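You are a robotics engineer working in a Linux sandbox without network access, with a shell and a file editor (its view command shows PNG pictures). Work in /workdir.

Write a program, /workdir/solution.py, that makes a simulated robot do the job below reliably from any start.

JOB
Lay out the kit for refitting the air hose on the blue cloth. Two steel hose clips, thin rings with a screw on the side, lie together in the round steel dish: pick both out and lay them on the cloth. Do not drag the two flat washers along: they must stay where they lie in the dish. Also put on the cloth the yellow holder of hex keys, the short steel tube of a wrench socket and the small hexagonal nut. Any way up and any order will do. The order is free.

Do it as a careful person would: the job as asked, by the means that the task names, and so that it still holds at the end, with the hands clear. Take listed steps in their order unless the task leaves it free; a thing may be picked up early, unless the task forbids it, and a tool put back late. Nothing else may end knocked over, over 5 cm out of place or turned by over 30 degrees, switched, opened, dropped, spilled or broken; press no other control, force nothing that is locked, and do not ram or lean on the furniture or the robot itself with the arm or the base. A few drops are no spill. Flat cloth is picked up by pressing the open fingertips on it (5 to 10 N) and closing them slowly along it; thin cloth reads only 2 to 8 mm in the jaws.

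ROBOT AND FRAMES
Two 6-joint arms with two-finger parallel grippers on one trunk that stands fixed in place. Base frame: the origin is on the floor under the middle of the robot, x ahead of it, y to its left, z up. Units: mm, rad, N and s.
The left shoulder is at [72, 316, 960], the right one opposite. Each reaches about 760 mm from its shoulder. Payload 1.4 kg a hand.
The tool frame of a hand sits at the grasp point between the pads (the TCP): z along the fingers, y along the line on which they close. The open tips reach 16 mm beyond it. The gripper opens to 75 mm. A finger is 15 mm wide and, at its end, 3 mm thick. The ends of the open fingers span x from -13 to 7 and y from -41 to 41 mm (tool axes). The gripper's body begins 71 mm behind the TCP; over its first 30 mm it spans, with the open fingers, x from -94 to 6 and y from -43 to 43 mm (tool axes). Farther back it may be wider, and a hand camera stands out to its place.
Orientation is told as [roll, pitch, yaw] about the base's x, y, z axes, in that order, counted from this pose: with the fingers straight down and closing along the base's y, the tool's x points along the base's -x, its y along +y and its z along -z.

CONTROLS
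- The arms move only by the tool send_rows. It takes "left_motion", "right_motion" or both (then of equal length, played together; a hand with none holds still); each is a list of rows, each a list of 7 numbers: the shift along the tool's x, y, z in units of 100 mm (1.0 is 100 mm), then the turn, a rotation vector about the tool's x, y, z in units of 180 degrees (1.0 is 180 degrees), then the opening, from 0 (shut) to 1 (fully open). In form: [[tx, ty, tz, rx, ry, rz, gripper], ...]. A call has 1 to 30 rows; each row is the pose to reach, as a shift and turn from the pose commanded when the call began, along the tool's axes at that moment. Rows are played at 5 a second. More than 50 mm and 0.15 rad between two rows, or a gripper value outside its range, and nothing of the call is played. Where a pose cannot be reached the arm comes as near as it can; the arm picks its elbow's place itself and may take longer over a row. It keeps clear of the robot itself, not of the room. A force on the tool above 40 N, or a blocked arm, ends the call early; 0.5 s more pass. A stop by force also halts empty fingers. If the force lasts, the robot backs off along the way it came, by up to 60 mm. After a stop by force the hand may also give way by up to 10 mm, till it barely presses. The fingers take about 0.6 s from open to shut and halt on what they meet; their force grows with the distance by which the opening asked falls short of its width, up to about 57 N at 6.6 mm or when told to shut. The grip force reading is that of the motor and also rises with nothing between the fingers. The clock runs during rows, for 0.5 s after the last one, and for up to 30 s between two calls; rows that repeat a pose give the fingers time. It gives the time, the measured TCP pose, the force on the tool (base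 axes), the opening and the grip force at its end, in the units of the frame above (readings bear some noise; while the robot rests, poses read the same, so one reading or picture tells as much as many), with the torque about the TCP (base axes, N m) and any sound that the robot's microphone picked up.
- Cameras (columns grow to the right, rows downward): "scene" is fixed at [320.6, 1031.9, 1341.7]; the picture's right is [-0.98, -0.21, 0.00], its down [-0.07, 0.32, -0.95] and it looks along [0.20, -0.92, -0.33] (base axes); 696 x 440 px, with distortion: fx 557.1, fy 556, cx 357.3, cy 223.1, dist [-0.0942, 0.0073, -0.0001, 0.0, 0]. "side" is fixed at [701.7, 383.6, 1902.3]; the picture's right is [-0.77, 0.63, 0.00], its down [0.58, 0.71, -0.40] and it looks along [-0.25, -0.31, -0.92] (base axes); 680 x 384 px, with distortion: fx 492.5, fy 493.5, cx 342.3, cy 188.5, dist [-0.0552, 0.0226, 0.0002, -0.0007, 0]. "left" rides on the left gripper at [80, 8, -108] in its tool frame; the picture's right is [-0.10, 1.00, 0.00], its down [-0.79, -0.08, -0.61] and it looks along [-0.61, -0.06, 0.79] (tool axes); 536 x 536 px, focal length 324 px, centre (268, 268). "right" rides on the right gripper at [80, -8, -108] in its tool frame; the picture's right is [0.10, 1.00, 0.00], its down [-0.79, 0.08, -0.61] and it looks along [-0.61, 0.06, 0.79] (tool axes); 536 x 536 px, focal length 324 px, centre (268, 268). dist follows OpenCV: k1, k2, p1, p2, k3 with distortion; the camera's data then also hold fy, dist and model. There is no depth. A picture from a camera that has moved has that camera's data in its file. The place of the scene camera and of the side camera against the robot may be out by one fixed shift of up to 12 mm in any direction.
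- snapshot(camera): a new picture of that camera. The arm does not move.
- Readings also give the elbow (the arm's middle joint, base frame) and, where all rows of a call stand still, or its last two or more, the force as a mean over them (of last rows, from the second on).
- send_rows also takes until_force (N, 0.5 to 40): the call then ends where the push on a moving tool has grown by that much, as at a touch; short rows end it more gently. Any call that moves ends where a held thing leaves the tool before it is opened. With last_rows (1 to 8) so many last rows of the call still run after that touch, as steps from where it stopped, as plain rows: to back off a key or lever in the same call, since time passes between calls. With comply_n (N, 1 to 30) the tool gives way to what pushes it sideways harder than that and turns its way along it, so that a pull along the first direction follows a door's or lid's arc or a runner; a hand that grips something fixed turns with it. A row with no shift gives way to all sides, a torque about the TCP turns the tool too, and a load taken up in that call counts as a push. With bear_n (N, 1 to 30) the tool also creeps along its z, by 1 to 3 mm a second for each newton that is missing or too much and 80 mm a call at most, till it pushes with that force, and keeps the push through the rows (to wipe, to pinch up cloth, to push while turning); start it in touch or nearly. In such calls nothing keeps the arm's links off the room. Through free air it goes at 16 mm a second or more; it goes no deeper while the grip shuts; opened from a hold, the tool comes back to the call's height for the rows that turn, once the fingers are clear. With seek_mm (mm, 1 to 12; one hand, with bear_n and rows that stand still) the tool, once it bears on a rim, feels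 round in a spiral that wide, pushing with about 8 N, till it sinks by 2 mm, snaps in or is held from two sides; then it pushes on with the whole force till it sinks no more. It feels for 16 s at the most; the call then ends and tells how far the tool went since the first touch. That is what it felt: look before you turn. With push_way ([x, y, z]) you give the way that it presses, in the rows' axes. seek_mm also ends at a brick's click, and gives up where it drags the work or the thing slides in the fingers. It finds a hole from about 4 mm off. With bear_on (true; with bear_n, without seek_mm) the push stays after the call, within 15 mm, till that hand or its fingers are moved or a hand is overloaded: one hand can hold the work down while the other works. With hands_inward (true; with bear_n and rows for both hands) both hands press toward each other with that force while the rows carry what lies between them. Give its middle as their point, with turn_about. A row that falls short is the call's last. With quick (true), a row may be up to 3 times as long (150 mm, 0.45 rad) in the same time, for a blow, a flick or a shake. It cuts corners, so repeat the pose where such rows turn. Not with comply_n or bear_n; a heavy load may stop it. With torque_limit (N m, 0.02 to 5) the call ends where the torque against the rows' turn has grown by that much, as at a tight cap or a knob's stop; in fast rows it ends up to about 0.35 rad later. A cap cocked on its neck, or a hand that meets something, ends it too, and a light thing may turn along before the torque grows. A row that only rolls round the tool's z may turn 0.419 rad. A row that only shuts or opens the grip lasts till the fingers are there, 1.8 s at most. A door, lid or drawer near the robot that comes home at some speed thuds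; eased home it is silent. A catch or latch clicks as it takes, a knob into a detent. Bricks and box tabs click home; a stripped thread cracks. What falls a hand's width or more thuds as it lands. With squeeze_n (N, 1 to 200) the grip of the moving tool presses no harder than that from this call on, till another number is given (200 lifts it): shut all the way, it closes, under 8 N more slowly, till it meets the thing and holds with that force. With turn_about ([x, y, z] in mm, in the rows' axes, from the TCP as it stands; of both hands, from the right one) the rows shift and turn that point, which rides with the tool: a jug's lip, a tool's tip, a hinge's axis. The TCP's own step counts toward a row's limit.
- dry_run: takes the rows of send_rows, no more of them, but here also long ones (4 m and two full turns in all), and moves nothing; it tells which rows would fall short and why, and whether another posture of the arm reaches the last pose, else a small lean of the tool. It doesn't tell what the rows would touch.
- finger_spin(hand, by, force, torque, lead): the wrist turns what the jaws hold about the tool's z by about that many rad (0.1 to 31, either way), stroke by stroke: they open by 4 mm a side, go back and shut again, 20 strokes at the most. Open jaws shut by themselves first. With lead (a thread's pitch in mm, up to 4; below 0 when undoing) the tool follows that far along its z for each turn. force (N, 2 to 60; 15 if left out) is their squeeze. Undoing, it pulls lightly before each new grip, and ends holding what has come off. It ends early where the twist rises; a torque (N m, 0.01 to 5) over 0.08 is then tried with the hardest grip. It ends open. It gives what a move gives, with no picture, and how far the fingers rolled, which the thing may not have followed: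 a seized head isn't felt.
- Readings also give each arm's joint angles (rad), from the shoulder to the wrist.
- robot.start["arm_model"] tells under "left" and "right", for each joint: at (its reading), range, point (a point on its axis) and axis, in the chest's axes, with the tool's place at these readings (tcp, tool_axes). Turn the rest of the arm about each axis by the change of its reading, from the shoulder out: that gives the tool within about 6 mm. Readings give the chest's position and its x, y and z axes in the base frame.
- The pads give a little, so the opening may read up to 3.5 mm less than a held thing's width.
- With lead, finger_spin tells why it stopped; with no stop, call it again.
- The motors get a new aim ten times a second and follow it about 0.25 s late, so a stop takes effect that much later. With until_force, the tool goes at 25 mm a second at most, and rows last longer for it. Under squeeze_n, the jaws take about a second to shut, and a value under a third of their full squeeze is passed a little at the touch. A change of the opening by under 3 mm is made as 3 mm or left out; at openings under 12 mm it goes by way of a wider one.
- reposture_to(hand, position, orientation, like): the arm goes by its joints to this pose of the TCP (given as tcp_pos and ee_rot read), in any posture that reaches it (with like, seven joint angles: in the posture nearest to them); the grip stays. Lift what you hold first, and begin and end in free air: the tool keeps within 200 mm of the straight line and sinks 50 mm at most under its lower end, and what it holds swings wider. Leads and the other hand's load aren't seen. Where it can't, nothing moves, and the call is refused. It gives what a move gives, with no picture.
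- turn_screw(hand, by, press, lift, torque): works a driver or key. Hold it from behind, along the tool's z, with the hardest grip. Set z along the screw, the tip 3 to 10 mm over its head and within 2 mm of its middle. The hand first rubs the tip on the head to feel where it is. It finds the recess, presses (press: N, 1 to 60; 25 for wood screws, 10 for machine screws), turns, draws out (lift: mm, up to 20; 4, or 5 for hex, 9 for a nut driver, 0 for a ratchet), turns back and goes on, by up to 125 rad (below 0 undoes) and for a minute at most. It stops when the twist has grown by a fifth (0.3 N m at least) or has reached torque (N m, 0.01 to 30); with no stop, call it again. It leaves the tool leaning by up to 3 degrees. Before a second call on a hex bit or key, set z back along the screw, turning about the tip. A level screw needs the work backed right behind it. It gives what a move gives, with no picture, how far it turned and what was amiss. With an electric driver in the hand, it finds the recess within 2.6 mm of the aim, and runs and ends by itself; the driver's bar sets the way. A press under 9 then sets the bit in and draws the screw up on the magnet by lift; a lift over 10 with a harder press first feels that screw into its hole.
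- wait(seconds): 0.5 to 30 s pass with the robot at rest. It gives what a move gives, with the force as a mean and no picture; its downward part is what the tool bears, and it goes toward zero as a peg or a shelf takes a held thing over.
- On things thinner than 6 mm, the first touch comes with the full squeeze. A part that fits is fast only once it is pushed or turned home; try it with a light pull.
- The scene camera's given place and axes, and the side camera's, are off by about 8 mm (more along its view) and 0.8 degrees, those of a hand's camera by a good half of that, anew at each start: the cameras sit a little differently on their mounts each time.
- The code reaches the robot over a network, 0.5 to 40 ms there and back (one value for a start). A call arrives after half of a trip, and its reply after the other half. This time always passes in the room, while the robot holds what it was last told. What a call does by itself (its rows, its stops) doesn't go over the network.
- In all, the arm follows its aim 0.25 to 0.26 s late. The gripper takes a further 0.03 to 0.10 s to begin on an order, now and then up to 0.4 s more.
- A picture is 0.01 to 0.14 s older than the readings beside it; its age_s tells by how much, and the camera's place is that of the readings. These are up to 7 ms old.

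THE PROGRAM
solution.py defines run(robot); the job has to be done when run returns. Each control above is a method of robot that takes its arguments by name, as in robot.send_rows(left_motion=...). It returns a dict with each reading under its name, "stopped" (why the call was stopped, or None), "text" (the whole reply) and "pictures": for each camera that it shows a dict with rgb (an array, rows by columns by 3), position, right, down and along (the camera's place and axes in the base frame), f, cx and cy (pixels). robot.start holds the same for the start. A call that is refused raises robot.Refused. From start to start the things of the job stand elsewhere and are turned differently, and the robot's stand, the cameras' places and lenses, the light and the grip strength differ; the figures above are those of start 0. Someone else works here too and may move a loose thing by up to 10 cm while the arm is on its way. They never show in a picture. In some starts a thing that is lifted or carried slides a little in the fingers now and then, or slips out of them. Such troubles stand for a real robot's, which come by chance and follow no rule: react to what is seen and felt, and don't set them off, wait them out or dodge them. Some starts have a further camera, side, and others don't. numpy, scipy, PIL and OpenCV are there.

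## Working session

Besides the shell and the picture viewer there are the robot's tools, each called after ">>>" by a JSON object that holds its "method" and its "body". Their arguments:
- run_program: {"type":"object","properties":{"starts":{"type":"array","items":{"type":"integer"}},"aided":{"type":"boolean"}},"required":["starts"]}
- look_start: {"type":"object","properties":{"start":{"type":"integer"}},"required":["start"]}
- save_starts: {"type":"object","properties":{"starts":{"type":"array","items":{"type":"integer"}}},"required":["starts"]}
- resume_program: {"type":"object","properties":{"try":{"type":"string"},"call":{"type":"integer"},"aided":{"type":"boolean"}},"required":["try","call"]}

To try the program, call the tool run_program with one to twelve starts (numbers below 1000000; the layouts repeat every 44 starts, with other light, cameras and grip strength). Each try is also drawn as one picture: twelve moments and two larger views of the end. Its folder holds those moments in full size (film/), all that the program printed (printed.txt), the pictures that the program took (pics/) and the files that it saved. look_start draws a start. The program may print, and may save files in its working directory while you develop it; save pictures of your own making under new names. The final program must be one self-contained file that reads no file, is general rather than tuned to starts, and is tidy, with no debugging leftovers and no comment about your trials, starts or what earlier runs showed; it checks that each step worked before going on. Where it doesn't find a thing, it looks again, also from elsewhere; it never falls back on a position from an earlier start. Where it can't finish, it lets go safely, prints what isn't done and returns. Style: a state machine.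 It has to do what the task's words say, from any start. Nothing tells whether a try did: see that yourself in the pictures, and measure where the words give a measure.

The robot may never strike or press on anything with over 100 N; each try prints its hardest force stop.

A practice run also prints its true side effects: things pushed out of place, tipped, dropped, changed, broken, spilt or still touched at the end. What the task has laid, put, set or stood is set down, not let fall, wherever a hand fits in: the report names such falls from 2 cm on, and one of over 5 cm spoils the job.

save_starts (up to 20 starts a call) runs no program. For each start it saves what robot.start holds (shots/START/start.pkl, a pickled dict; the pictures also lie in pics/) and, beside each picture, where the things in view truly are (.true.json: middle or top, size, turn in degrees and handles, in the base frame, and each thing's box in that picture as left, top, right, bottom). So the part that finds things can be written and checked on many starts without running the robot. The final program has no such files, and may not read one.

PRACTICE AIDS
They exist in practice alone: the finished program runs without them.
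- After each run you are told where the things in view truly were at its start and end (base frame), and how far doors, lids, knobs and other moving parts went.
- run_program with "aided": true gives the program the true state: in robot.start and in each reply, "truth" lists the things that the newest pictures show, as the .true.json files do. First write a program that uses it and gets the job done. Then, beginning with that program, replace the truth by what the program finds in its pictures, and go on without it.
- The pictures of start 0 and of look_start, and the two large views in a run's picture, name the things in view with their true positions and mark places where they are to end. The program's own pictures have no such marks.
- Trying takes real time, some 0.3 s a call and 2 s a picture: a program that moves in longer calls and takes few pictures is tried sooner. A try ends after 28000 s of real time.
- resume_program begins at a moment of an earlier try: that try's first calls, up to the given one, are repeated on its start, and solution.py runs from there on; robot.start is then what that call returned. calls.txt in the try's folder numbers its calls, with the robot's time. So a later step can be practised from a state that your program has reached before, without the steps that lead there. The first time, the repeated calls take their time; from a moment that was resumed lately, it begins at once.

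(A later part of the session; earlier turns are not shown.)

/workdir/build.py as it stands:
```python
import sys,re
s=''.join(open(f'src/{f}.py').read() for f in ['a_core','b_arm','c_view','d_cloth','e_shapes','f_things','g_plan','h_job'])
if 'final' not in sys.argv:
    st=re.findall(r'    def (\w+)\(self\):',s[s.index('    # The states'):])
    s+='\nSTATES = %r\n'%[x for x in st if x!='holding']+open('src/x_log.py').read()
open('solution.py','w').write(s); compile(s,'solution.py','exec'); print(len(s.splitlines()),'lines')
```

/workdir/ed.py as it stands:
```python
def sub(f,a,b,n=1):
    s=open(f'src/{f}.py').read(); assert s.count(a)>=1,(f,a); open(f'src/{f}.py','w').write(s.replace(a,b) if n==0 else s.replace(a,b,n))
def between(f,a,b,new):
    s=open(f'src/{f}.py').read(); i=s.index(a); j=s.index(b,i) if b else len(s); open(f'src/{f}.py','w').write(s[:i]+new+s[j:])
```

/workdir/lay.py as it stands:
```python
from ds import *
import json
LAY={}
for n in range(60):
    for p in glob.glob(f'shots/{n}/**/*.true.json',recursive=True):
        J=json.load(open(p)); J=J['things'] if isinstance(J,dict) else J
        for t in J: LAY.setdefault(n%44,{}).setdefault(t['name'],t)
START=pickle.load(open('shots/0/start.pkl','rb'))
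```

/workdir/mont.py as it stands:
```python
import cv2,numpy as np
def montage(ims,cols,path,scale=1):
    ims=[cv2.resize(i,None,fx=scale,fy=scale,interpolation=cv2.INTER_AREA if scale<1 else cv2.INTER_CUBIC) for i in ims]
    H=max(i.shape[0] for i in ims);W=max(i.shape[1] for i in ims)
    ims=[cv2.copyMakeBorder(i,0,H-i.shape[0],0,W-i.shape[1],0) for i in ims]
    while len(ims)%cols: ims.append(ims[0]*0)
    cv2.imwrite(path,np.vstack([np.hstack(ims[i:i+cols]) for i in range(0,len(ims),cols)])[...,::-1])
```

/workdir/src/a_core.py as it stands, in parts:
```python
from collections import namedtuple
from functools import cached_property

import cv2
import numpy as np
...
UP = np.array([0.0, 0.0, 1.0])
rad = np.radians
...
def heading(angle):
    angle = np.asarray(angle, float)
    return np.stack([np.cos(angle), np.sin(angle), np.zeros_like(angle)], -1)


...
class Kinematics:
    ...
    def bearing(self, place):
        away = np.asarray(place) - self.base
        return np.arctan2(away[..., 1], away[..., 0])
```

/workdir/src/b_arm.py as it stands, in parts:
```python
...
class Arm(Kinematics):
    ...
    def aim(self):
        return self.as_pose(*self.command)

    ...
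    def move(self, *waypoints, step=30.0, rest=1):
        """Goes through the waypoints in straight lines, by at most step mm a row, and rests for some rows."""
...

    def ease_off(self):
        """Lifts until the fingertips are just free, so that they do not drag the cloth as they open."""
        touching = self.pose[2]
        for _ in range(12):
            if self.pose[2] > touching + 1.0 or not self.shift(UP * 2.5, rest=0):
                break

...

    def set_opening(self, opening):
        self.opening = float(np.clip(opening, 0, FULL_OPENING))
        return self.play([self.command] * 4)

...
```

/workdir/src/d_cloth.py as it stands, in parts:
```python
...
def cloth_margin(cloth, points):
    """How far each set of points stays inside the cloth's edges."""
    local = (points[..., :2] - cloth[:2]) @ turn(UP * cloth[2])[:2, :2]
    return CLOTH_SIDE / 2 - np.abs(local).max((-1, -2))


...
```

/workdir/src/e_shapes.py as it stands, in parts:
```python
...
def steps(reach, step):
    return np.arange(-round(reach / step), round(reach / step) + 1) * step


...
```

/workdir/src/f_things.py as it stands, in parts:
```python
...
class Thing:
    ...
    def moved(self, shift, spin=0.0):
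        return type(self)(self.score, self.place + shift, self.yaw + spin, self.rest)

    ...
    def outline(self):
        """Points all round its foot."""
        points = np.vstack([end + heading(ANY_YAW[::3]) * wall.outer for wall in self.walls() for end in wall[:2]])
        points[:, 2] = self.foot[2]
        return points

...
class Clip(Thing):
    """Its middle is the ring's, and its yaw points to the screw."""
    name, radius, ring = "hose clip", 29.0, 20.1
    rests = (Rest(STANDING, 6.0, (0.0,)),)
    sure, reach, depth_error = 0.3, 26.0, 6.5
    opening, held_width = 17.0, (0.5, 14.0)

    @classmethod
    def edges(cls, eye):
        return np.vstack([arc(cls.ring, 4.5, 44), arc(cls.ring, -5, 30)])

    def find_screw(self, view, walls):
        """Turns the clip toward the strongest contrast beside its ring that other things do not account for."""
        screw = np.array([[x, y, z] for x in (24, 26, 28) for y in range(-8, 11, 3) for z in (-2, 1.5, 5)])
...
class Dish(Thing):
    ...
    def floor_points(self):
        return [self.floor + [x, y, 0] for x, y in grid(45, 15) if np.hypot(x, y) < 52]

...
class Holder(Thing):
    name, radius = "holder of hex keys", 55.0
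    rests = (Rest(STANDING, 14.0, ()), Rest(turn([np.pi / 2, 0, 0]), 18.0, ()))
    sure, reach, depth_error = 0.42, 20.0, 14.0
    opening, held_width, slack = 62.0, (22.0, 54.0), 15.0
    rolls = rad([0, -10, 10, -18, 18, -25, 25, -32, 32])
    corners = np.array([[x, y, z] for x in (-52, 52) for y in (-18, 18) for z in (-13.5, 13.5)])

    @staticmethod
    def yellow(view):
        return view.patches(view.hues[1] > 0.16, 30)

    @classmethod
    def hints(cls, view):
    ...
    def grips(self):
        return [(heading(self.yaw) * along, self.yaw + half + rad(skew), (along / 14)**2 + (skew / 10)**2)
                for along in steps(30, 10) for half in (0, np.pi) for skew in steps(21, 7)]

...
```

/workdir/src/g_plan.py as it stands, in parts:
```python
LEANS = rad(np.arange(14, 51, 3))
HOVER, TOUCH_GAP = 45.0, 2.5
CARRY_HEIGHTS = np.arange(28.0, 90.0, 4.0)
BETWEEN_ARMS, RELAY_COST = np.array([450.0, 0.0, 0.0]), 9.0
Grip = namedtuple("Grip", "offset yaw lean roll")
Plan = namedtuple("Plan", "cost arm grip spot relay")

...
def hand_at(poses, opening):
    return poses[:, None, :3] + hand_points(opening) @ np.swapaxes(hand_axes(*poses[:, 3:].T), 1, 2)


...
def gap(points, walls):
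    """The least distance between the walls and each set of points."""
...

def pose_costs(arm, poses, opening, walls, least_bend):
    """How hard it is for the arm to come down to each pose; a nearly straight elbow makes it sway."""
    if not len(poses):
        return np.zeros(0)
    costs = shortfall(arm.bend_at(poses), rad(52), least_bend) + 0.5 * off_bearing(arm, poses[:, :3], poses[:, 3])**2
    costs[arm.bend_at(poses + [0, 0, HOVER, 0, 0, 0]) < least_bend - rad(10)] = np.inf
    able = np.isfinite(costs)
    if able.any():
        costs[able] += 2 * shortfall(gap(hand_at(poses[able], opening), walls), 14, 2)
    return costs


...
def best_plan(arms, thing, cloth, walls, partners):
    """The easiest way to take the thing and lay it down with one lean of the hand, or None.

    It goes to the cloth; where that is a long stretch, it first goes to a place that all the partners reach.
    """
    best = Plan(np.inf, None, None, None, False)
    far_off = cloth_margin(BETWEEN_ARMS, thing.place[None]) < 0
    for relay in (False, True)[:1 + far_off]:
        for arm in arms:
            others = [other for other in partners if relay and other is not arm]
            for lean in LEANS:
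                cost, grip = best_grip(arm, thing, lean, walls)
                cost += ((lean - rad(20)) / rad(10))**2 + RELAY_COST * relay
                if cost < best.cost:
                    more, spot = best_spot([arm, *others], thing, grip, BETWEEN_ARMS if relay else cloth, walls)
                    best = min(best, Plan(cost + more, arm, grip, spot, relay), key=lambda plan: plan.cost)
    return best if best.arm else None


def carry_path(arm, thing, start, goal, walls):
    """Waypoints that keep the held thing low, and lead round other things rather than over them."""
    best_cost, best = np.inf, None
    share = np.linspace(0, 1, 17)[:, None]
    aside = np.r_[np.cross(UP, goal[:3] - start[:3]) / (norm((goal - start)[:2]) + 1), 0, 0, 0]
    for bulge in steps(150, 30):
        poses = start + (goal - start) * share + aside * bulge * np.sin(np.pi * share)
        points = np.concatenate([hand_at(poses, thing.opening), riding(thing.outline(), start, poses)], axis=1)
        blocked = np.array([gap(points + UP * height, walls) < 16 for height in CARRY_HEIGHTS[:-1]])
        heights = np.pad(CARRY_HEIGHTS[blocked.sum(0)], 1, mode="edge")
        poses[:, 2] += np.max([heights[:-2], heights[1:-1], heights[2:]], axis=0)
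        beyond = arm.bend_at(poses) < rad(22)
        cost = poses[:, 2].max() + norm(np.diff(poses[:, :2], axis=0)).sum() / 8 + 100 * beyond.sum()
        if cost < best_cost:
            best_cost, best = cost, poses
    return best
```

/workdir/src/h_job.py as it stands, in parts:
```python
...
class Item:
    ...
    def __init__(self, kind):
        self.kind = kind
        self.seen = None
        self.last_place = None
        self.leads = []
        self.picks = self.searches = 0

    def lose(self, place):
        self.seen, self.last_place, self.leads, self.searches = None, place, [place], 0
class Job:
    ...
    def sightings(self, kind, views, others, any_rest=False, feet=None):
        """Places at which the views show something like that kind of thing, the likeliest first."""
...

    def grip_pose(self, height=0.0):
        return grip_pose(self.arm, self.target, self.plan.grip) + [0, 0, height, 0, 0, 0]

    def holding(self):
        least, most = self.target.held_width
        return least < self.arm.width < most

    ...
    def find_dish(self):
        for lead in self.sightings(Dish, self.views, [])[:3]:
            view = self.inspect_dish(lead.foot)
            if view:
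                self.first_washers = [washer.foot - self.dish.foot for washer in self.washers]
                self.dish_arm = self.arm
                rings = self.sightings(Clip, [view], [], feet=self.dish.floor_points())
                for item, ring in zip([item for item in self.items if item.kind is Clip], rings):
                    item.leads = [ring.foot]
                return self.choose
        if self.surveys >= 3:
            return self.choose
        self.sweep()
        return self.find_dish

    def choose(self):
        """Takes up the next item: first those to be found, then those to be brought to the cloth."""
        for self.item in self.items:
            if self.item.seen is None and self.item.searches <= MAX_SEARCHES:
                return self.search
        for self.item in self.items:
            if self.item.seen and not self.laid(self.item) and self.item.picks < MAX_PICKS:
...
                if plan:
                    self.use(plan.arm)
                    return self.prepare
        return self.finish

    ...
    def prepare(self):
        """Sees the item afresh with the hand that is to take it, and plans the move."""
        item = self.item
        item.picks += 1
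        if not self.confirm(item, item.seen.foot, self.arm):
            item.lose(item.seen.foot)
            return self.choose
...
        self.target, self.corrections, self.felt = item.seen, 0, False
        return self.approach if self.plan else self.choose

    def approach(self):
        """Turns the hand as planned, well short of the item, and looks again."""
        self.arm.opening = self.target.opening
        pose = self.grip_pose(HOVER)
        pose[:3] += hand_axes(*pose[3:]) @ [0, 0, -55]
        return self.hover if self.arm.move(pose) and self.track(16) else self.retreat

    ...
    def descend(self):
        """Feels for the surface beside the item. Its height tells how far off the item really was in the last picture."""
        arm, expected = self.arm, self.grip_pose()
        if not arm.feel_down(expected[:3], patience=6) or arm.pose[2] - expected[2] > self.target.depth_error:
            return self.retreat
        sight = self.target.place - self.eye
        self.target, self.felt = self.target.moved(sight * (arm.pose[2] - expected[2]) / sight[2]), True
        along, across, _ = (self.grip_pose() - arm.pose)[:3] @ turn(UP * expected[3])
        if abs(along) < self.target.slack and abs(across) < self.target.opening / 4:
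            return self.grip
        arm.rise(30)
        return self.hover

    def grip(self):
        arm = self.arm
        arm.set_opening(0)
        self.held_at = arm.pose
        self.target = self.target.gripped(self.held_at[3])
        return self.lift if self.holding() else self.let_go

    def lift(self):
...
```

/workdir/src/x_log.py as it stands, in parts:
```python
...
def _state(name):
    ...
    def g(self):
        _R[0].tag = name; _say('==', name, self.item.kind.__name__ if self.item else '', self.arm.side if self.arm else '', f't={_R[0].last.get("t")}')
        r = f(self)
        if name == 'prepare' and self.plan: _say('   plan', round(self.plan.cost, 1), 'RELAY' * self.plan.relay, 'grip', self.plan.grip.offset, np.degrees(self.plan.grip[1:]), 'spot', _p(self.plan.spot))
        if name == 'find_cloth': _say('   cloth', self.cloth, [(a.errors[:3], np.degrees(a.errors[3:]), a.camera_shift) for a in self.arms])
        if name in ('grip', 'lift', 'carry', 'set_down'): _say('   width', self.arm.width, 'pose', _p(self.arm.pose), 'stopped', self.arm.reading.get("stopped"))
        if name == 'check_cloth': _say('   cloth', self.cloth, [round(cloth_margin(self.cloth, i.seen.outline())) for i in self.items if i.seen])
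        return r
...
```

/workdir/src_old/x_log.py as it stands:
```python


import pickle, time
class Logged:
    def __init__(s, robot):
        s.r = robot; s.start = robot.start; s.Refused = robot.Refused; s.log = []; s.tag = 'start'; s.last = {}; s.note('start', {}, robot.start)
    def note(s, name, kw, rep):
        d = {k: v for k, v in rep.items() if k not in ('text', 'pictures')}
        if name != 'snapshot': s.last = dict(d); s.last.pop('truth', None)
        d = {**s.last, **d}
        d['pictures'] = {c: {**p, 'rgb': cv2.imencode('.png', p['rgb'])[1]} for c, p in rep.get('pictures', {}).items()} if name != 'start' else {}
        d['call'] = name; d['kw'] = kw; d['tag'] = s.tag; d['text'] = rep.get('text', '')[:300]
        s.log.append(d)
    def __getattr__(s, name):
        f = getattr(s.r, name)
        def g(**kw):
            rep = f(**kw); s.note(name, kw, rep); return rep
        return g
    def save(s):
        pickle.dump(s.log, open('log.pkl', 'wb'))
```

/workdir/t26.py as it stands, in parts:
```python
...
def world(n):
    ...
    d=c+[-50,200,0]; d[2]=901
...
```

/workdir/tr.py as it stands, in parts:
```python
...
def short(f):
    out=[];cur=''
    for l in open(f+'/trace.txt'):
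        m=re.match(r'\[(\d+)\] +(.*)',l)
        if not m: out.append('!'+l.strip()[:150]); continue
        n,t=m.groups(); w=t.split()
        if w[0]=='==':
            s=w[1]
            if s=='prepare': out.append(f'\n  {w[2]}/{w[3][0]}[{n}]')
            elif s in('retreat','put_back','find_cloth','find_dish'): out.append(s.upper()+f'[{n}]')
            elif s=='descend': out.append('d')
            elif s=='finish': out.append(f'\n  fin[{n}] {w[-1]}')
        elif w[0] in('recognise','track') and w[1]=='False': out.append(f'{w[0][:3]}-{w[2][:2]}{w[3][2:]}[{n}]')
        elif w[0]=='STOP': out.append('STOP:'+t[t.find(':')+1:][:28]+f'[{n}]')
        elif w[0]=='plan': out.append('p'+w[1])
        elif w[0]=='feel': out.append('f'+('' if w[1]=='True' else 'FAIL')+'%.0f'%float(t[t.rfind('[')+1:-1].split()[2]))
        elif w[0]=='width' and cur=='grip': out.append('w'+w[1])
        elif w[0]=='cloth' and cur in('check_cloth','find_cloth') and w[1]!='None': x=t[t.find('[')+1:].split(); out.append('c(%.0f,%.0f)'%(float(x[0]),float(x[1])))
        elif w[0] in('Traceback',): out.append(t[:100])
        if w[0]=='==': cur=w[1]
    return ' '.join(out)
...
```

View /workdir/mine/m.png

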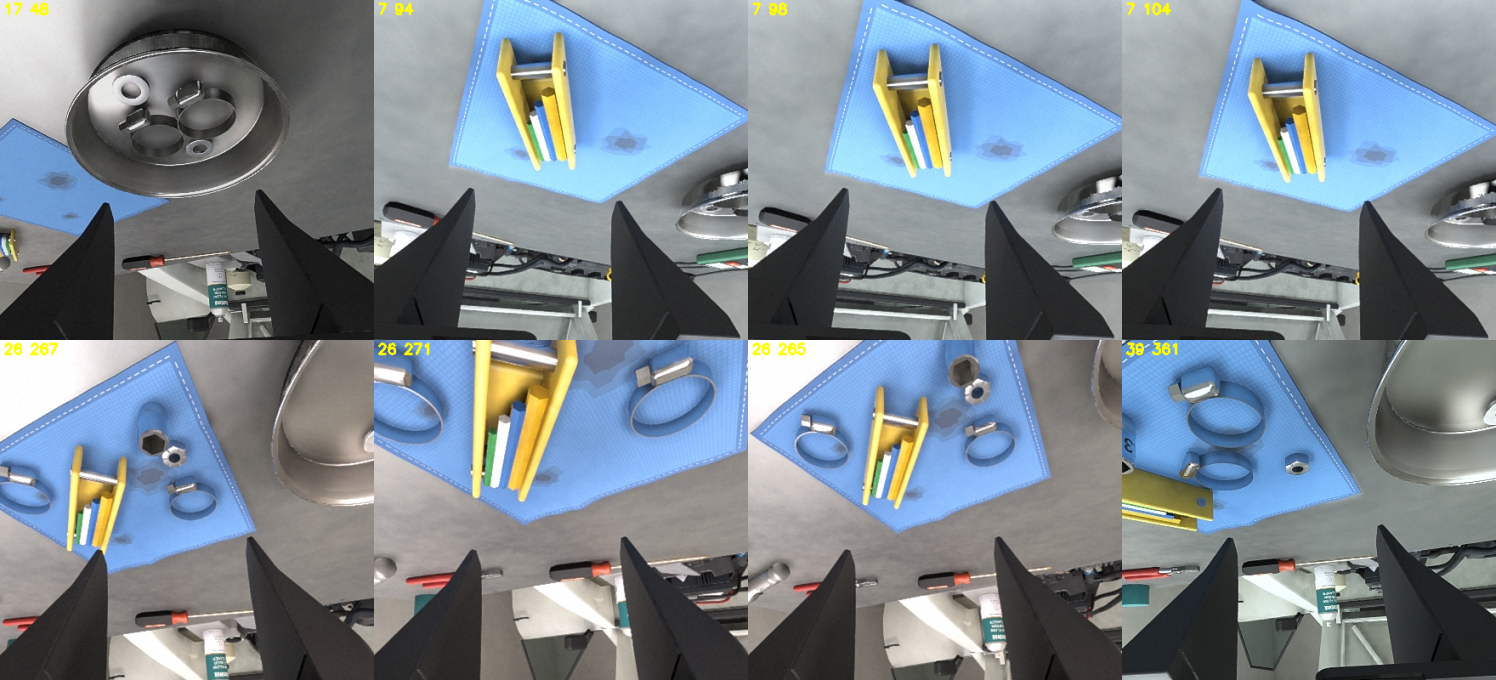

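```bash
cd /workdir; python3 - <<'E'
from ed import *
between('b_arm','    def ease_off(','    def set_opening','''    def relaxed(self):
        """The aim at which the arm strains in no direction; rising from it, the fingertips do not slide back."""
        return np.r_[self.pose[:2], max(self.pose[2], self.aim[2]), self.pose[3:]]

    def ease_off(self):
        """Lifts until the fingertips are just free, so that they do not drag the cloth as they open."""
        touching = self.pose[2]
        self.move(self.relaxed(), rest=0)
        for _ in range(12):
            if self.pose[2] > touching + 1.0 or not self.shift(UP * 2.0, rest=0):
                break

    def rise(self, height):
        start = self.relaxed()
        return self.move(start, start + [0, 0, height, 0, 0, 0], step=8)

''')
sub('f_things','17.0, (0.5, 14.0)','17.0, (0.3, 14.0)')
sub('f_things','sure, reach, depth_error = 0.42, 20.0, 14.0','sure, reach, depth_error = 0.33, 20.0, 14.0')
sub('f_things','-25, 25, -32, 32])','-25, 25])')
sub('f_things','for skew in steps(21, 7)','for skew in steps(14, 7)')
sub('g_plan','"cost arm grip spot relay"','"cost arm grip spot drag"')
sub('g_plan','Plan(cost + more, arm, grip, spot, relay)','Plan(cost + more, arm, grip, spot, False)')
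sub('g_plan','cost += ((lean - rad(20)) / rad(10))**2 + RELAY_COST * relay','cost += lean_cost(lean) + RELAY_COST * relay')
sub('g_plan','def pose_costs(','''def lean_cost(lean):
    return ((lean - rad(20)) / rad(10))**2


def pose_costs(''')
sub('g_plan','def carry_path(','''def best_drag(arms, thing, cloth, walls):
    """The easiest way to set the shut fingers on top of a long thing and draw it nearer, or None."""
    best = Plan(np.inf, None, None, None, True)
    for arm in arms:
        yaw = arm.bearing(thing.place)
        for swerve in rad([0, -25, 25, -50, 50]):
            shift = -heading(yaw + swerve) * DRAG_LENGTH
            swept = np.vstack([thing.outline() + shift * share for share in (0.5, 1)])
            if gap(swept, walls) < 5 or cloth_margin(cloth, swept[:, None]).max() > -5:
                continue
            for lean, along in product(LEANS, steps(30, 15)):
                grip = Grip(heading(thing.yaw) * along + UP * 2 * thing.rest.middle, yaw, lean, 0.0)
                pose = grip_pose(arm, thing, grip)
                cost = pose_costs(arm, pose[None], 0, walls, rad(26))[0] + lean_cost(lean) + (along / 25)**2 + 9 * swerve**2
                best = min(best, Plan(cost, arm, grip, pose + np.r_[shift, 0, 0, 0], True), key=lambda plan: plan.cost)
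    return best if best.arm else None


def carry_path(''')
sub('g_plan','HOVER, TOUCH_GAP = 45.0, 2.5','HOVER, TOUCH_GAP, DRAG_LENGTH = 45.0, 2.5, 70.0')
sub('a_core','from functools import cached_property\n','from functools import cached_property\nfrom itertools import product\n')
sub('h_job','self.picks = self.searches = 0\n','self.picks = self.searches = 0\n        self.missed = False\n')
sub('h_job','self.sightings(Clip, [view], [], feet=self.dish.floor_points())','self.sightings(Clip, [view], self.washers, feet=self.dish.floor_points())')
sub('h_job','''                plan = best_plan(self.arms, self.item.seen, self.cloth, self.walls(self.item), self.arms)
                if plan:
''','''                if plan := self.plan_with(self.arms):
''')
sub('h_job','self.plan = best_plan([self.arm], item.seen, self.cloth, self.walls(item), self.arms)','self.plan = self.plan_with([self.arm])')
sub('h_job','''    def grip_pose(self''','''    def plan_with(self, arms):
        """The holder is first drawn nearer if it lies beyond a grip, or if a tilted grip has missed it."""
        item, walls = self.item, self.walls(self.item)
        plan = best_plan(arms, item.seen, self.cloth, walls, self.arms)
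        if item.kind is Holder and (plan is None or item.missed and plan.grip.roll):
            return best_drag(arms, item.seen, self.cloth, walls) or plan
        return plan

    def grip_pose(self''')
sub('h_job','self.arm.opening = self.target.opening\n','self.arm.opening = 0.0 if self.plan.drag else self.target.opening\n')
sub('h_job','''        sight = self.target.place - self.eye
''','''        if self.plan.drag:
            return self.drag
        sight = self.target.place - self.eye
''')
sub('h_job','''    def grip(self):''','''    def drag(self):
        shift = (self.plan.spot - grip_pose(self.arm, self.item.seen, self.plan.grip))[:3]
        self.arm.shift(shift - UP * 4, step=8)
        self.target, self.item.missed = self.target.moved(shift), False
        return self.retreat

    def grip(self):''')
sub('h_job','''        return self.lift if self.holding() else self.let_go
''','''        self.item.missed = not self.holding()
        return self.let_go if self.item.missed else self.lift
''')
sub('x_log',"'RELAY' * self.plan.relay","'DRAG' if self.plan.drag else 'RELAY' * int(cloth_margin(self.cloth, self.plan.spot[None]) < 0)")
sub('x_log',"('grip', 'lift', 'carry', 'set_down')","('grip', 'lift', 'carry', 'set_down', 'drag')")
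s=open('tr.py').read().replace("out.append('p'+w[1])","out.append('p'+w[1]+(w[2] if w[2]!='grip' else ''))"); open('tr.py','w').write(s)
E
python3 build.py; cat > t41.py <<'E'
from t26 import *
from multiprocessing import Pool
def w(a):
    n,d=a; cloth,fixed,it=world(n); t=it[0].moved(np.r_[d,0]); walls=[w for o in fixed+it[1:] for w in o.walls()]
    if gap(t.outline(),walls)<2: return '-'
    p=best_plan(A,t,cloth,walls,A)
    if p: return f'{p.cost:.0f}'+(f'r{abs(np.degrees(p.grip.roll)):.0f}' if p.grip.roll else '')
    p=best_drag(A,t,cloth,walls)
    return f'D{p.cost:.0f}' if p else 'NONE'
if __name__=='__main__':
  with Pool(2) as P:
    for n in (0,11,12,16,17,19,29,30,32,39,13,14):
        print(n,world(n)[2][0].place[:2],P.map(w,[(n,(0,0))]+[(n,80*heading(rad(a))[:2]) for a in (-90,-45,0,45,90)]))
E
python3 t41.py
```

```text
1366 lines
[array([ 60.1, 300.1, 960. ]), array([  60.1, -299.9,  960. ])]
0 [618. -79.] ['10', '10', '11r10', '14r18', '14r18', '8r10']
11 [ 623. -106.] ['13r18', '12r10', '14r18', '20r25', '22r25', '10r10']
12 [663. -70.] ['15r18', '14r18', '22r25', 'NONE', 'NONE', '17r25']
16 [ 667. -320.] ['6r10', '7', '13r10', '16r18', '12r18', '6r10']
17 [ 642. -339.] ['5r18', '6r18', '11r25', '14r25', '11r25', '5r18']
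19 [ 508. -316.] ['6', '6', '6', '6', '5', '5']
29 [ 591. -409.] ['6r18', '7r18', '12r25', '18r25', '8r25', '4r10']
30 [595.  38.] ['5', '9', '14', '13', '7', '2']
32 [ 639. -391.] ['8r25', '9r25', 'D11', 'NONE', 'D16', '7r25']
39 [ 702. -183.] ['12', '13', '22r18', 'NONE', 'NONE', '14r10']
13 [ 635. -400.] ['4', '6', '11r10', '12r10', '8r10', '3r10']
14 [457. -98.] ['4r10', '9r18', '10', '8r10', '4r10', '2']
```

```bash
cd /workdir; python3 - <<'E'
from ds import *
for l in (44,47,50,53,56,59):
    p=np.array([[0,0,0,0,rad(l),0]]); P=hand_at(p,0)[0]; print(l,P[-16:,2].min().round(1),P[-16:,0].min().round(1))
for r in (18,25):
    p=np.array([[0,0,2.5+np.sin(rad(r))*np.cos(rad(50))*34,0,rad(50),rad(r)]]); P=hand_at(p,62)[0]; print('roll',r,P[-16:,2].min().round(1),P[:-16,2].min().round(1))
E
python3 - <<'E'
import sys; sys.path.insert(0,'/workdir')
import os; os.chdir('/workdir')
from ed import *
sub('g_plan','''            for lean, along in product(LEANS, steps(30, 15)):''','''            for lean, along in product(LEANS + rad(9), steps(40, 20)):''')
sub('g_plan','''                pose = grip_pose(arm, thing, grip)
                cost = pose_costs(arm, pose[None], 0, walls, rad(26))[0] + lean_cost(lean) + (along / 25)**2 + 9 * swerve**2
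                best = min(best, Plan(cost, arm, grip, pose + np.r_[shift, 0, 0, 0], True), key=lambda plan: plan.cost)
''','''                poses = grip_pose(arm, thing, grip) + np.outer([0, 1], np.r_[shift, 0, 0, 0])
                cost = pose_costs(arm, poses, 0, walls, rad(26)).sum() + lean_cost(lean) / 2 + (along / 25)**2 + 9 * swerve**2
                best = min(best, Plan(cost, arm, grip, poses[1], True), key=lambda plan: plan.cost)
''')
E
cd /workdir; sed -i 's/for n in (0,11,12,16,17,19,29,30,32,39,13,14)/for n in (12,32,39)/; s/return f.D{p.cost:.0f}. if p/return f"D{p.cost:.0f} l{np.degrees(p.grip.lean):.0f}" if p/' t41.py; python3 t41.py
```

```text
44 20.0 -165.7
47 12.5 -166.7
50 5.0 -167.3
53 -2.7 -167.8
56 -11.5 -169.3
59 -20.2 -170.3
roll 18 6.0 -1.3
roll 25 5.3 -2.6
[array([ 60.1, 300.1, 960. ]), array([  60.1, -299.9,  960. ])]
12 [663. -70.] ['15r18', '14r18', '22r25', 'NONE', 'NONE', '17r25']
32 [ 639. -391.] ['8r25', '9r25', 'D6 l53', 'D7 l56', 'D12 l50', '7r25']
39 [ 702. -183.] ['12', '13', '22r18', 'D13 l59', 'D11 l59', '14r10']
```

```bash
cd /workdir; python3 build.py
```

```text
1366 lines
```

>>> {"method": "run_program", "body": {"starts": [11,29,32,16,13,14,30,19,21,37], "aided": true}}

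```text
start 11: the program ran to its end; ended at 480 s after 272 calls; force stops 0; side effects: none; picture: runs/014_start11/film.png
truly, at the start (base frame, mm): hose clip middle [550.0, 280.0, 900.0], turned -90.0 degrees; shop cloth middle [600.0, 100.0, 881.0], its own corners [[491.0, 188.0, 881.0], [513.0, -9.0, 881.0], [710.0, 11.0, 883.0], [689.0, 210.0, 881.0]], 100% lying open; hose clip middle [550.0, 322.0, 900.0], turned -90.0 degrees; nut middle [385.0, 192.0, 884.0], turned 129.0 degrees; socket middle [395.0, 26.0, 894.0], turned 165.0 degrees; hex key set middle [623.0, -106.0, 894.0], turned 132.0 degrees; washer middle [590.0, 300.0, 895.0], turned -90.0 degrees; washer middle [510.0, 290.0, 895.0], turned -90.0 degrees; cross-head screwdriver middle [642.0, -268.0, 893.0], turned -82.0 degrees; steel parts dish middle [550.0, 300.0, 901.0], turned -90.0 degrees; lid middle [530.0, -220.0, 537.0], turned -80.0 degrees; data key middle [681.0, 600.0, 907.0], slid to -0.0 (shut 0.0, open 2.0); torch middle [720.0, -280.0, 902.0], turned -78.0 degrees; erase key middle [711.0, 583.0, 907.0], slid to -0.0 (shut 0.0, open 2.0); read key middle [711.0, 617.0, 907.0], slid to -0.0 (shut 0.0, open 2.0)
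truly, at the end (base frame, mm): hose clip middle [623.0, 151.0, 887.0], turned -82.0 degrees; shop cloth middle [602.0, 101.0, 881.0], its own corners [[492.0, 187.0, 881.0], [516.0, -10.0, 881.0], [713.0, 15.0, 883.0], [690.0, 212.0, 881.0]], 100% lying open; hose clip middle [551.0, 145.0, 887.0], turned -84.0 degrees; nut middle [575.0, 107.0, 885.0], turned 68.0 degrees; socket middle [537.0, 80.0, 895.0], turned 166.0 degrees; hex key set middle [571.0, 48.0, 895.0], turned -148.0 degrees; washer middle [590.0, 300.0, 895.0], turned -90.0 degrees; washer middle [510.0, 290.0, 895.0], turned -90.0 degrees; steel parts dish middle [550.0, 300.0, 901.0], turned -90.0 degrees
truly, parts that move: data key slides from 0 (shut) to 2 (open) mm: -0 at the start, -0 to -0 on the way, -0 at the end; erase key slides from 0 (shut) to 2 (open) mm: -0 at the start, -0 to -0 on the way, -0 at the end; read key slides from 0 (shut) to 2 (open) mm: -0 at the start, -0 to -0 on the way, -0 at the end

start 29: the program did not end by itself; ended at 234 s after 97 calls; force stops 0; side effects: none; picture: runs/014_start29/film.png
truly, at the start (base frame, mm): hose clip middle [550.0, -20.0, 900.0], turned -90.0 degrees; shop cloth middle [600.0, -200.0, 881.0], its own corners [[491.0, -112.0, 881.0], [513.0, -309.0, 881.0], [710.0, -289.0, 883.0], [689.0, -90.0, 881.0]], 100% lying open; hose clip middle [550.0, 22.0, 900.0], turned -90.0 degrees; nut middle [339.0, 59.0, 884.0], turned 123.0 degrees; socket middle [420.0, -144.0, 894.0], turned -47.0 degrees; hex key set middle [591.0, -409.0, 894.0], turned 78.0 degrees; washer middle [590.0, 0.0, 895.0], turned -90.0 degrees; washer middle [510.0, -10.0, 895.0], turned -90.0 degrees; steel parts dish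 middle [550.0, 0.0, 901.0], turned -90.0 degrees; data key middle [681.0, 300.0, 907.0], slid to -0.0 (shut 0.0, open 2.0); erase key middle [711.0, 283.0, 907.0], slid to -0.0 (shut 0.0, open 2.0); read key middle [711.0, 317.0, 907.0], slid to -0.0 (shut 0.0, open 2.0); fault code reader middle [723.0, 300.0, 891.0], turned -90.0 degrees
truly, at the end (base frame, mm): hose clip middle [550.0, -20.0, 900.0], turned -90.0 degrees; shop cloth middle [600.0, -200.0, 881.0], its own corners [[491.0, -112.0, 881.0], [513.0, -309.0, 881.0], [710.0, -289.0, 883.0], [689.0, -90.0, 881.0]], 100% lying open; hose clip middle [550.0, 22.0, 900.0], turned -90.0 degrees; nut middle [339.0, 59.0, 884.0], turned 123.0 degrees; socket middle [420.0, -144.0, 894.0], turned -47.0 degrees; hex key set middle [589.0, -251.0, 895.0], turned -175.0 degrees; washer middle [590.0, 0.0, 895.0], turned -90.0 degrees; washer middle [510.0, -10.0, 895.0], turned -90.0 degrees; steel parts dish middle [550.0, 0.0, 901.0], turned -90.0 degrees; data key middle [681.0, 300.0, 907.0], slid to -0.0 (shut 0.0, open 2.0); erase key middle [711.0, 283.0, 907.0], slid to -0.0 (shut 0.0, open 2.0); fault code reader middle [723.0, 300.0, 891.0], turned -90.0 degrees; read key middle [711.0, 317.0, 907.0], slid to -0.0 (shut 0.0, open 2.0)
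truly, parts that move: data key slides from 0 (shut) to 2 (open) mm: -0 at the start, -0 to -0 on the way, -0 at the end; erase key slides from 0 (shut) to 2 (open) mm: -0 at the start, -0 to -0 on the way, -0 at the end; read key slides from 0 (shut) to 2 (open) mm: -0 at the start, -0 to -0 on the way, -0 at the end

start 32: the program did not end by itself; ended at 68 s after 47 calls; force stops 0; side effects: none; picture: runs/014_start32/film.png
truly, at the start (base frame, mm): hose clip middle [550.0, -20.0, 900.0], turned -90.0 degrees; shop cloth middle [600.0, -200.0, 881.0], its own corners [[491.0, -112.0, 881.0], [513.0, -309.0, 881.0], [710.0, -289.0, 883.0], [689.0, -90.0, 881.0]], 100% lying open; hose clip middle [550.0, 22.0, 900.0], turned -90.0 degrees; nut middle [480.0, 109.0, 884.0], turned 95.0 degrees; socket middle [420.0, -24.0, 894.0], turned -25.0 degrees; hex key set middle [639.0, -391.0, 894.0], turned -96.0 degrees; washer middle [590.0, 0.0, 895.0], turned -90.0 degrees; washer middle [510.0, -10.0, 895.0], turned -90.0 degrees; steel parts dish middle [550.0, 0.0, 901.0], turned -90.0 degrees; data key middle [681.0, 300.0, 907.0], slid to -0.0 (shut 0.0, open 2.0); erase key middle [711.0, 283.0, 907.0], slid to -0.0 (shut 0.0, open 2.0); read key middle [711.0, 317.0, 907.0], slid to -0.0 (shut 0.0, open 2.0); fault code reader middle [723.0, 300.0, 891.0], turned -90.0 degrees
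truly, at the end (base frame, mm): hose clip middle [550.0, -20.0, 900.0], turned -90.0 degrees; shop cloth middle [600.0, -200.0, 881.0], its own corners [[491.0, -112.0, 881.0], [513.0, -309.0, 881.0], [710.0, -289.0, 883.0], [689.0, -90.0, 881.0]], 100% lying open; hose clip middle [550.0, 22.0, 900.0], turned -90.0 degrees; nut middle [480.0, 109.0, 884.0], turned 95.0 degrees; socket middle [420.0, -24.0, 894.0], turned -25.0 degrees; hex key set middle [732.0, -384.0, 894.0], turned -101.0 degrees; washer middle [590.0, 0.0, 895.0], turned -90.0 degrees; washer middle [510.0, -10.0, 895.0], turned -90.0 degrees; steel parts dish middle [550.0, 0.0, 901.0], turned -90.0 degrees; data key middle [681.0, 300.0, 907.0], slid to -0.0 (shut 0.0, open 2.0); erase key middle [711.0, 283.0, 907.0], slid to -0.0 (shut 0.0, open 2.0); fault code reader middle [723.0, 300.0, 891.0], turned -90.0 degrees; read key middle [711.0, 317.0, 907.0], slid to -0.0 (shut 0.0, open 2.0)
truly, parts that move: data key slides from 0 (shut) to 2 (open) mm: -0 at the start, -0 to -0 on the way, -0 at the end; erase key slides from 0 (shut) to 2 (open) mm: -0 at the start, -0 to -0 on the way, -0 at the end; read key slides from 0 (shut) to 2 (open) mm: -0 at the start, -0 to -0 on the way, -0 at the end

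start 16: the program ran to its end; ended at 558 s after 308 calls; force stops 0; side effects: washer was pushed out of place; picture: runs/014_start16/film.png
truly, at the start (base frame, mm): hose clip middle [550.0, 30.0, 900.0], turned -90.0 degrees; shop cloth middle [600.0, -150.0, 881.0], its own corners [[491.0, -62.0, 881.0], [513.0, -259.0, 881.0], [710.0, -239.0, 883.0], [689.0, -40.0, 881.0]], 100% lying open; hose clip middle [550.0, 72.0, 900.0], turned -90.0 degrees; nut middle [360.0, 160.0, 884.0], turned 109.0 degrees; socket middle [423.0, -156.0, 894.0], turned -98.0 degrees; hex key set middle [667.0, -320.0, 894.0], turned 158.0 degrees; washer middle [590.0, 50.0, 895.0], turned -90.0 degrees; washer middle [510.0, 40.0, 895.0], turned -90.0 degrees; steel parts dish middle [550.0, 50.0, 901.0], turned -90.0 degrees; data key middle [681.0, 350.0, 907.0], slid to -0.0 (shut 0.0, open 2.0); erase key middle [711.0, 333.0, 907.0], slid to -0.0 (shut 0.0, open 2.0); fault code reader middle [723.0, 350.0, 891.0], turned -90.0 degrees; read key middle [711.0, 367.0, 907.0], slid to -0.0 (shut 0.0, open 2.0)
truly, at the end (base frame, mm): hose clip middle [548.0, -150.0, 887.0], turned -76.0 degrees; shop cloth middle [601.0, -150.0, 881.0], its own corners [[492.0, -62.0, 881.0], [515.0, -259.0, 881.0], [712.0, -238.0, 883.0], [689.0, -40.0, 881.0]], 100% lying open; hose clip middle [598.0, -97.0, 887.0], turned -88.0 degrees; nut middle [543.0, -225.0, 885.0], turned 68.0 degrees; socket middle [521.0, -87.0, 895.0], turned -96.0 degrees; hex key set middle [611.0, -197.0, 895.0], turned -170.0 degrees; washer middle [590.0, 50.0, 895.0], turned -90.0 degrees; washer middle [502.0, 46.0, 895.0], turned -59.0 degrees; cross-head screwdriver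 middle [642.0, -518.0, 893.0], turned -82.0 degrees
truly, parts that move: data key slides from 0 (shut) to 2 (open) mm: -0 at the start, -0 to -0 on the way, -0 at the end; erase key slides from 0 (shut) to 2 (open) mm: -0 at the start, -0 to -0 on the way, -0 at the end; read key slides from 0 (shut) to 2 (open) mm: -0 at the start, -0 to -0 on the way, -0 at the end

start 13: the program ran to its end; ended at 470 s after 283 calls; force stops 0; side effects: none; picture: runs/014_start13/film.png
truly, at the start (base frame, mm): hose clip middle [550.0, -20.0, 900.0], turned -90.0 degrees; shop cloth middle [600.0, -200.0, 881.0], its own corners [[491.0, -112.0, 881.0], [513.0, -309.0, 881.0], [710.0, -289.0, 883.0], [689.0, -90.0, 881.0]], 100% lying open; hose clip middle [550.0, 22.0, 900.0], turned -90.0 degrees; nut middle [389.0, -1.0, 884.0], turned 157.0 degrees; socket middle [396.0, -132.0, 894.0], turned -66.0 degrees; hex key set middle [635.0, -400.0, 894.0], turned -23.0 degrees; washer middle [590.0, 0.0, 895.0], turned -90.0 degrees; washer middle [510.0, -10.0, 895.0], turned -90.0 degrees; steel parts dish middle [550.0, 0.0, 901.0], turned -90.0 degrees; data key middle [681.0, 300.0, 907.0], slid to -0.0 (shut 0.0, open 2.0); erase key middle [711.0, 283.0, 907.0], slid to -0.0 (shut 0.0, open 2.0); read key middle [711.0, 317.0, 907.0], slid to -0.0 (shut 0.0, open 2.0); fault code reader middle [723.0, 300.0, 891.0], turned -90.0 degrees
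truly, at the end (base frame, mm): hose clip middle [635.0, -186.0, 887.0], turned -66.0 degrees; shop cloth middle [601.0, -200.0, 881.0], its own corners [[493.0, -111.0, 881.0], [512.0, -308.0, 881.0], [710.0, -289.0, 883.0], [690.0, -91.0, 881.0]], 100% lying open; hose clip middle [570.0, -149.0, 887.0], turned -90.0 degrees; nut middle [536.0, -274.0, 885.0], turned 138.0 degrees; socket middle [533.0, -204.0, 895.0], turned -115.0 degrees; hex key set middle [610.0, -248.0, 895.0], turned 5.0 degrees; washer middle [590.0, 0.0, 895.0], turned -90.0 degrees; washer middle [510.0, -10.0, 895.0], turned -90.0 degrees; cross-head screwdriver middle [642.0, -568.0, 893.0], turned -82.0 degrees
truly, parts that move: data key slides from 0 (shut) to 2 (open) mm: -0 at the start, -0 to -0 on the way, -0 at the end; erase key slides from 0 (shut) to 2 (open) mm: -0 at the start, -0 to -0 on the way, -0 at the end; read key slides from 0 (shut) to 2 (open) mm: -0 at the start, -0 to -0 on the way, -0 at the end

start 14: the program ran to its end; ended at 562 s after 339 calls; force stops 0; side effects: none; picture: runs/014_start14/film.png
truly, at the start (base frame, mm): hose clip middle [550.0, 280.0, 900.0], turned -90.0 degrees; shop cloth middle [600.0, 100.0, 881.0], its own corners [[491.0, 188.0, 881.0], [513.0, -9.0, 881.0], [710.0, 11.0, 883.0], [689.0, 210.0, 881.0]], 100% lying open; hose clip middle [550.0, 322.0, 900.0], turned -90.0 degrees; nut middle [421.0, 201.0, 884.0], turned -104.0 degrees; socket middle [448.0, 76.0, 894.0], turned -84.0 degrees; hex key set middle [457.0, -98.0, 894.0], turned -12.0 degrees; washer middle [590.0, 300.0, 895.0], turned -90.0 degrees; washer middle [510.0, 290.0, 895.0], turned -90.0 degrees; cross-head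 screwdriver middle [642.0, -268.0, 893.0], turned -82.0 degrees; lid middle [530.0, -220.0, 537.0], turned -80.0 degrees; steel parts dish middle [550.0, 300.0, 901.0], turned -90.0 degrees; torch middle [720.0, -280.0, 902.0], turned -78.0 degrees; data key middle [681.0, 600.0, 907.0], slid to -0.0 (shut 0.0, open 2.0)
truly, at the end (base frame, mm): hose clip middle [606.0, 41.0, 887.0], turned -45.0 degrees; shop cloth middle [602.0, 99.0, 881.0], its own corners [[493.0, 187.0, 881.0], [514.0, -9.0, 881.0], [711.0, 11.0, 883.0], [690.0, 209.0, 881.0]], 100% lying open; hose clip middle [556.0, 74.0, 887.0], turned -90.0 degrees; nut middle [520.0, 168.0, 885.0], turned -91.0 degrees; socket middle [538.0, 25.0, 895.0], turned -73.0 degrees; hex key set middle [580.0, 135.0, 895.0], turned -17.0 degrees; washer middle [590.0, 300.0, 895.0], turned -90.0 degrees; washer middle [510.0, 290.0, 895.0], turned -90.0 degrees; steel parts dish middle [550.0, 300.0, 901.0], turned -90.0 degrees; cross-head screwdriver middle [642.0, -268.0, 893.0], turned -82.0 degrees
truly, parts that move: data key slides from 0 (shut) to 2 (open) mm: -0 at the start, -0 to -0 on the way, -0 at the end; erase key slides from 0 (shut) to 2 (open) mm: -0 at the start, -0 to -0 on the way, -0 at the end; read key slides from 0 (shut) to 2 (open) mm: -0 at the start, -0 to -0 on the way, -0 at the end

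start 30: the program ran to its end; ended at 480 s after 316 calls; force stops 0; side effects: none; picture: runs/014_start30/film.png
truly, at the start (base frame, mm): hose clip middle [550.0, 380.0, 900.0], turned -90.0 degrees; shop cloth middle [600.0, 200.0, 881.0], its own corners [[491.0, 288.0, 881.0], [513.0, 91.0, 881.0], [710.0, 111.0, 883.0], [689.0, 310.0, 881.0]], 100% lying open; hose clip middle [550.0, 422.0, 900.0], turned -90.0 degrees; nut middle [377.0, 520.0, 884.0], turned -125.0 degrees; socket middle [417.0, 122.0, 894.0], turned -11.0 degrees; hex key set middle [595.0, 38.0, 894.0], turned -23.0 degrees; washer middle [590.0, 400.0, 895.0], turned -90.0 degrees; washer middle [510.0, 390.0, 895.0], turned -90.0 degrees; cross-head screwdriver middle [642.0, -168.0, 893.0], turned -82.0 degrees; torch middle [720.0, -180.0, 902.0], turned -78.0 degrees; lid middle [530.0, -120.0, 537.0], turned -80.0 degrees; steel parts dish middle [550.0, 400.0, 901.0], turned -90.0 degrees
truly, at the end (base frame, mm): hose clip middle [621.0, 263.0, 887.0], turned -89.0 degrees; shop cloth middle [602.0, 200.0, 881.0], its own corners [[493.0, 289.0, 881.0], [515.0, 91.0, 881.0], [712.0, 113.0, 883.0], [690.0, 309.0, 881.0]], 100% lying open; hose clip middle [567.0, 148.0, 887.0], turned -100.0 degrees; nut middle [618.0, 139.0, 885.0], turned -179.0 degrees; socket middle [518.0, 268.0, 895.0], turned -18.0 degrees; hex key set middle [579.0, 216.0, 895.0], turned -8.0 degrees; washer middle [590.0, 400.0, 895.0], turned -90.0 degrees; washer middle [510.0, 390.0, 895.0], turned -90.0 degrees; steel parts dish middle [550.0, 400.0, 901.0], turned -90.0 degrees
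truly, parts that move: data key slides from 0 (shut) to 2 (open) mm: -0 at the start, -0 to -0 on the way, -0 at the end; erase key slides from 0 (shut) to 2 (open) mm: -0 at the start, -0 to -0 on the way, -0 at the end; read key slides from 0 (shut) to 2 (open) mm: -0 at the start, -0 to -0 on the way, -0 at the end

start 19: the program ran to its end; ended at 513 s after 281 calls; force stops 0; side effects: none; picture: runs/014_start19/film.png
truly, at the start (base frame, mm): hose clip middle [550.0, 180.0, 900.0], turned -90.0 degrees; shop cloth middle [600.0, 0.0, 881.0], its own corners [[491.0, 88.0, 881.0], [513.0, -109.0, 881.0], [710.0, -89.0, 883.0], [689.0, 110.0, 881.0]], 100% lying open; hose clip middle [550.0, 222.0, 900.0], turned -90.0 degrees; nut middle [349.0, 163.0, 884.0], turned 36.0 degrees; socket middle [421.0, 85.0, 894.0], turned -12.0 degrees; hex key set middle [508.0, -316.0, 894.0], turned -143.0 degrees; washer middle [590.0, 200.0, 895.0], turned -90.0 degrees; washer middle [510.0, 190.0, 895.0], turned -90.0 degrees; steel parts dish middle [550.0, 200.0, 901.0], turned -90.0 degrees; cross-head screwdriver middle [642.0, -368.0, 893.0], turned -82.0 degrees; lid middle [530.0, -320.0, 537.0], turned -80.0 degrees
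truly, at the end (base frame, mm): hose clip middle [544.0, 45.0, 887.0], turned -132.0 degrees; shop cloth middle [601.0, -1.0, 881.0], its own corners [[492.0, 85.0, 881.0], [512.0, -109.0, 881.0], [710.0, -89.0, 883.0], [689.0, 110.0, 881.0]], 100% lying open; hose clip middle [613.0, 60.0, 887.0], turned -117.0 degrees; nut middle [584.0, 6.0, 885.0], turned 17.0 degrees; socket middle [534.0, -18.0, 895.0], turned -37.0 degrees; hex key set middle [572.0, -46.0, 895.0], turned -153.0 degrees; washer middle [590.0, 200.0, 895.0], turned -90.0 degrees; washer middle [509.0, 190.0, 895.0], turned -90.0 degrees; steel parts dish middle [550.0, 200.0, 901.0], turned -90.0 degrees; cross-head screwdriver middle [642.0, -368.0, 893.0], turned -82.0 degrees; data key middle [681.0, 500.0, 907.0], slid to -0.0 (shut 0.0, open 2.0)
truly, parts that move: data key slides from 0 (shut) to 2 (open) mm: -0 at the start, -0 to -0 on the way, -0 at the end; erase key slides from 0 (shut) to 2 (open) mm: -0 at the start, -0 to -0 on the way, -0 at the end; read key slides from 0 (shut) to 2 (open) mm: -0 at the start, -0 to -0 on the way, -0 at the end

start 21: the program ran to its end; ended at 463 s after 285 calls; force stops 0; side effects: none; picture: runs/014_start21/film.png
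truly, at the start (base frame, mm): hose clip middle [550.0, -70.0, 900.0], turned -90.0 degrees; shop cloth middle [600.0, -250.0, 881.0], its own corners [[491.0, -162.0, 881.0], [513.0, -359.0, 881.0], [710.0, -339.0, 883.0], [689.0, -140.0, 881.0]], 100% lying open; hose clip middle [550.0, -28.0, 900.0], turned -90.0 degrees; nut middle [429.0, 85.0, 884.0], turned -22.0 degrees; socket middle [460.0, -324.0, 894.0], turned 19.0 degrees; hex key set middle [602.0, -387.0, 894.0], turned 4.0 degrees; washer middle [590.0, -50.0, 895.0], turned -90.0 degrees; washer middle [510.0, -60.0, 895.0], turned -90.0 degrees; steel parts dish middle [550.0, -50.0, 901.0], turned -90.0 degrees; data key middle [681.0, 250.0, 907.0], slid to -0.0 (shut 0.0, open 2.0); erase key middle [711.0, 233.0, 907.0], slid to -0.0 (shut 0.0, open 2.0); read key middle [711.0, 267.0, 907.0], slid to -0.0 (shut 0.0, open 2.0); fault code reader middle [723.0, 250.0, 891.0], turned -90.0 degrees
truly, at the end (base frame, mm): hose clip middle [554.0, -206.0, 887.0], turned -72.0 degrees; shop cloth middle [601.0, -251.0, 881.0], its own corners [[492.0, -163.0, 881.0], [514.0, -360.0, 881.0], [711.0, -338.0, 883.0], [690.0, -141.0, 881.0]], 100% lying open; hose clip middle [620.0, -227.0, 887.0], turned -136.0 degrees; nut middle [517.0, -184.0, 885.0], turned -89.0 degrees; socket middle [535.0, -260.0, 895.0], turned -11.0 degrees; hex key set middle [594.0, -301.0, 895.0], turned 0.0 degrees; washer middle [590.0, -50.0, 895.0], turned -90.0 degrees; washer middle [510.0, -60.0, 895.0], turned -90.0 degrees
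truly, parts that move: data key slides from 0 (shut) to 2 (open) mm: -0 at the start, -0 to -0 on the way, -0 at the end; erase key slides from 0 (shut) to 2 (open) mm: -0 at the start, -0 to -0 on the way, -0 at the end; read key slides from 0 (shut) to 2 (open) mm: -0 at the start, -0 to -0 on the way, -0 at the end

start 37: the program ran to its end; ended at 501 s after 290 calls; force stops 0; side effects: none; picture: runs/014_start37/film.png
truly, at the start (base frame, mm): hose clip middle [550.0, 30.0, 900.0], turned -90.0 degrees; shop cloth middle [600.0, -150.0, 881.0], its own corners [[491.0, -62.0, 881.0], [513.0, -259.0, 881.0], [710.0, -239.0, 883.0], [689.0, -40.0, 881.0]], 100% lying open; hose clip middle [550.0, 72.0, 900.0], turned -90.0 degrees; nut middle [361.0, 89.0, 884.0], turned -152.0 degrees; socket middle [449.0, -9.0, 894.0], turned 86.0 degrees; hex key set middle [454.0, -377.0, 894.0], turned -111.0 degrees; washer middle [590.0, 50.0, 895.0], turned -90.0 degrees; washer middle [510.0, 40.0, 895.0], turned -90.0 degrees; steel parts dish middle [550.0, 50.0, 901.0], turned -90.0 degrees; data key middle [681.0, 350.0, 907.0], slid to -0.0 (shut 0.0, open 2.0); erase key middle [711.0, 333.0, 907.0], slid to -0.0 (shut 0.0, open 2.0); fault code reader middle [723.0, 350.0, 891.0], turned -90.0 degrees; read key middle [711.0, 367.0, 907.0], slid to -0.0 (shut 0.0, open 2.0)
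truly, at the end (base frame, mm): hose clip middle [601.0, -99.0, 887.0], turned -105.0 degrees; shop cloth middle [600.0, -150.0, 881.0], its own corners [[492.0, -61.0, 881.0], [512.0, -259.0, 881.0], [710.0, -239.0, 883.0], [690.0, -41.0, 881.0]], 100% lying open; hose clip middle [527.0, -93.0, 887.0], turned -145.0 degrees; nut middle [575.0, -145.0, 885.0], turned -149.0 degrees; socket middle [535.0, -157.0, 895.0], turned 76.0 degrees; hex key set middle [586.0, -204.0, 895.0], turned -170.0 degrees; washer middle [590.0, 50.0, 895.0], turned -90.0 degrees; washer middle [510.0, 40.0, 895.0], turned -90.0 degrees; cross-head screwdriver middle [642.0, -518.0, 893.0], turned -82.0 degrees
truly, parts that move: data key slides from 0 (shut) to 2 (open) mm: -0 at the start, -0 to -0 on the way, -0 at the end; erase key slides from 0 (shut) to 2 (open) mm: -0 at the start, -0 to -0 on the way, -0 at the end; read key slides from 0 (shut) to 2 (open) mm: -0 at the start, -0 to -0 on the way, -0 at the end
```

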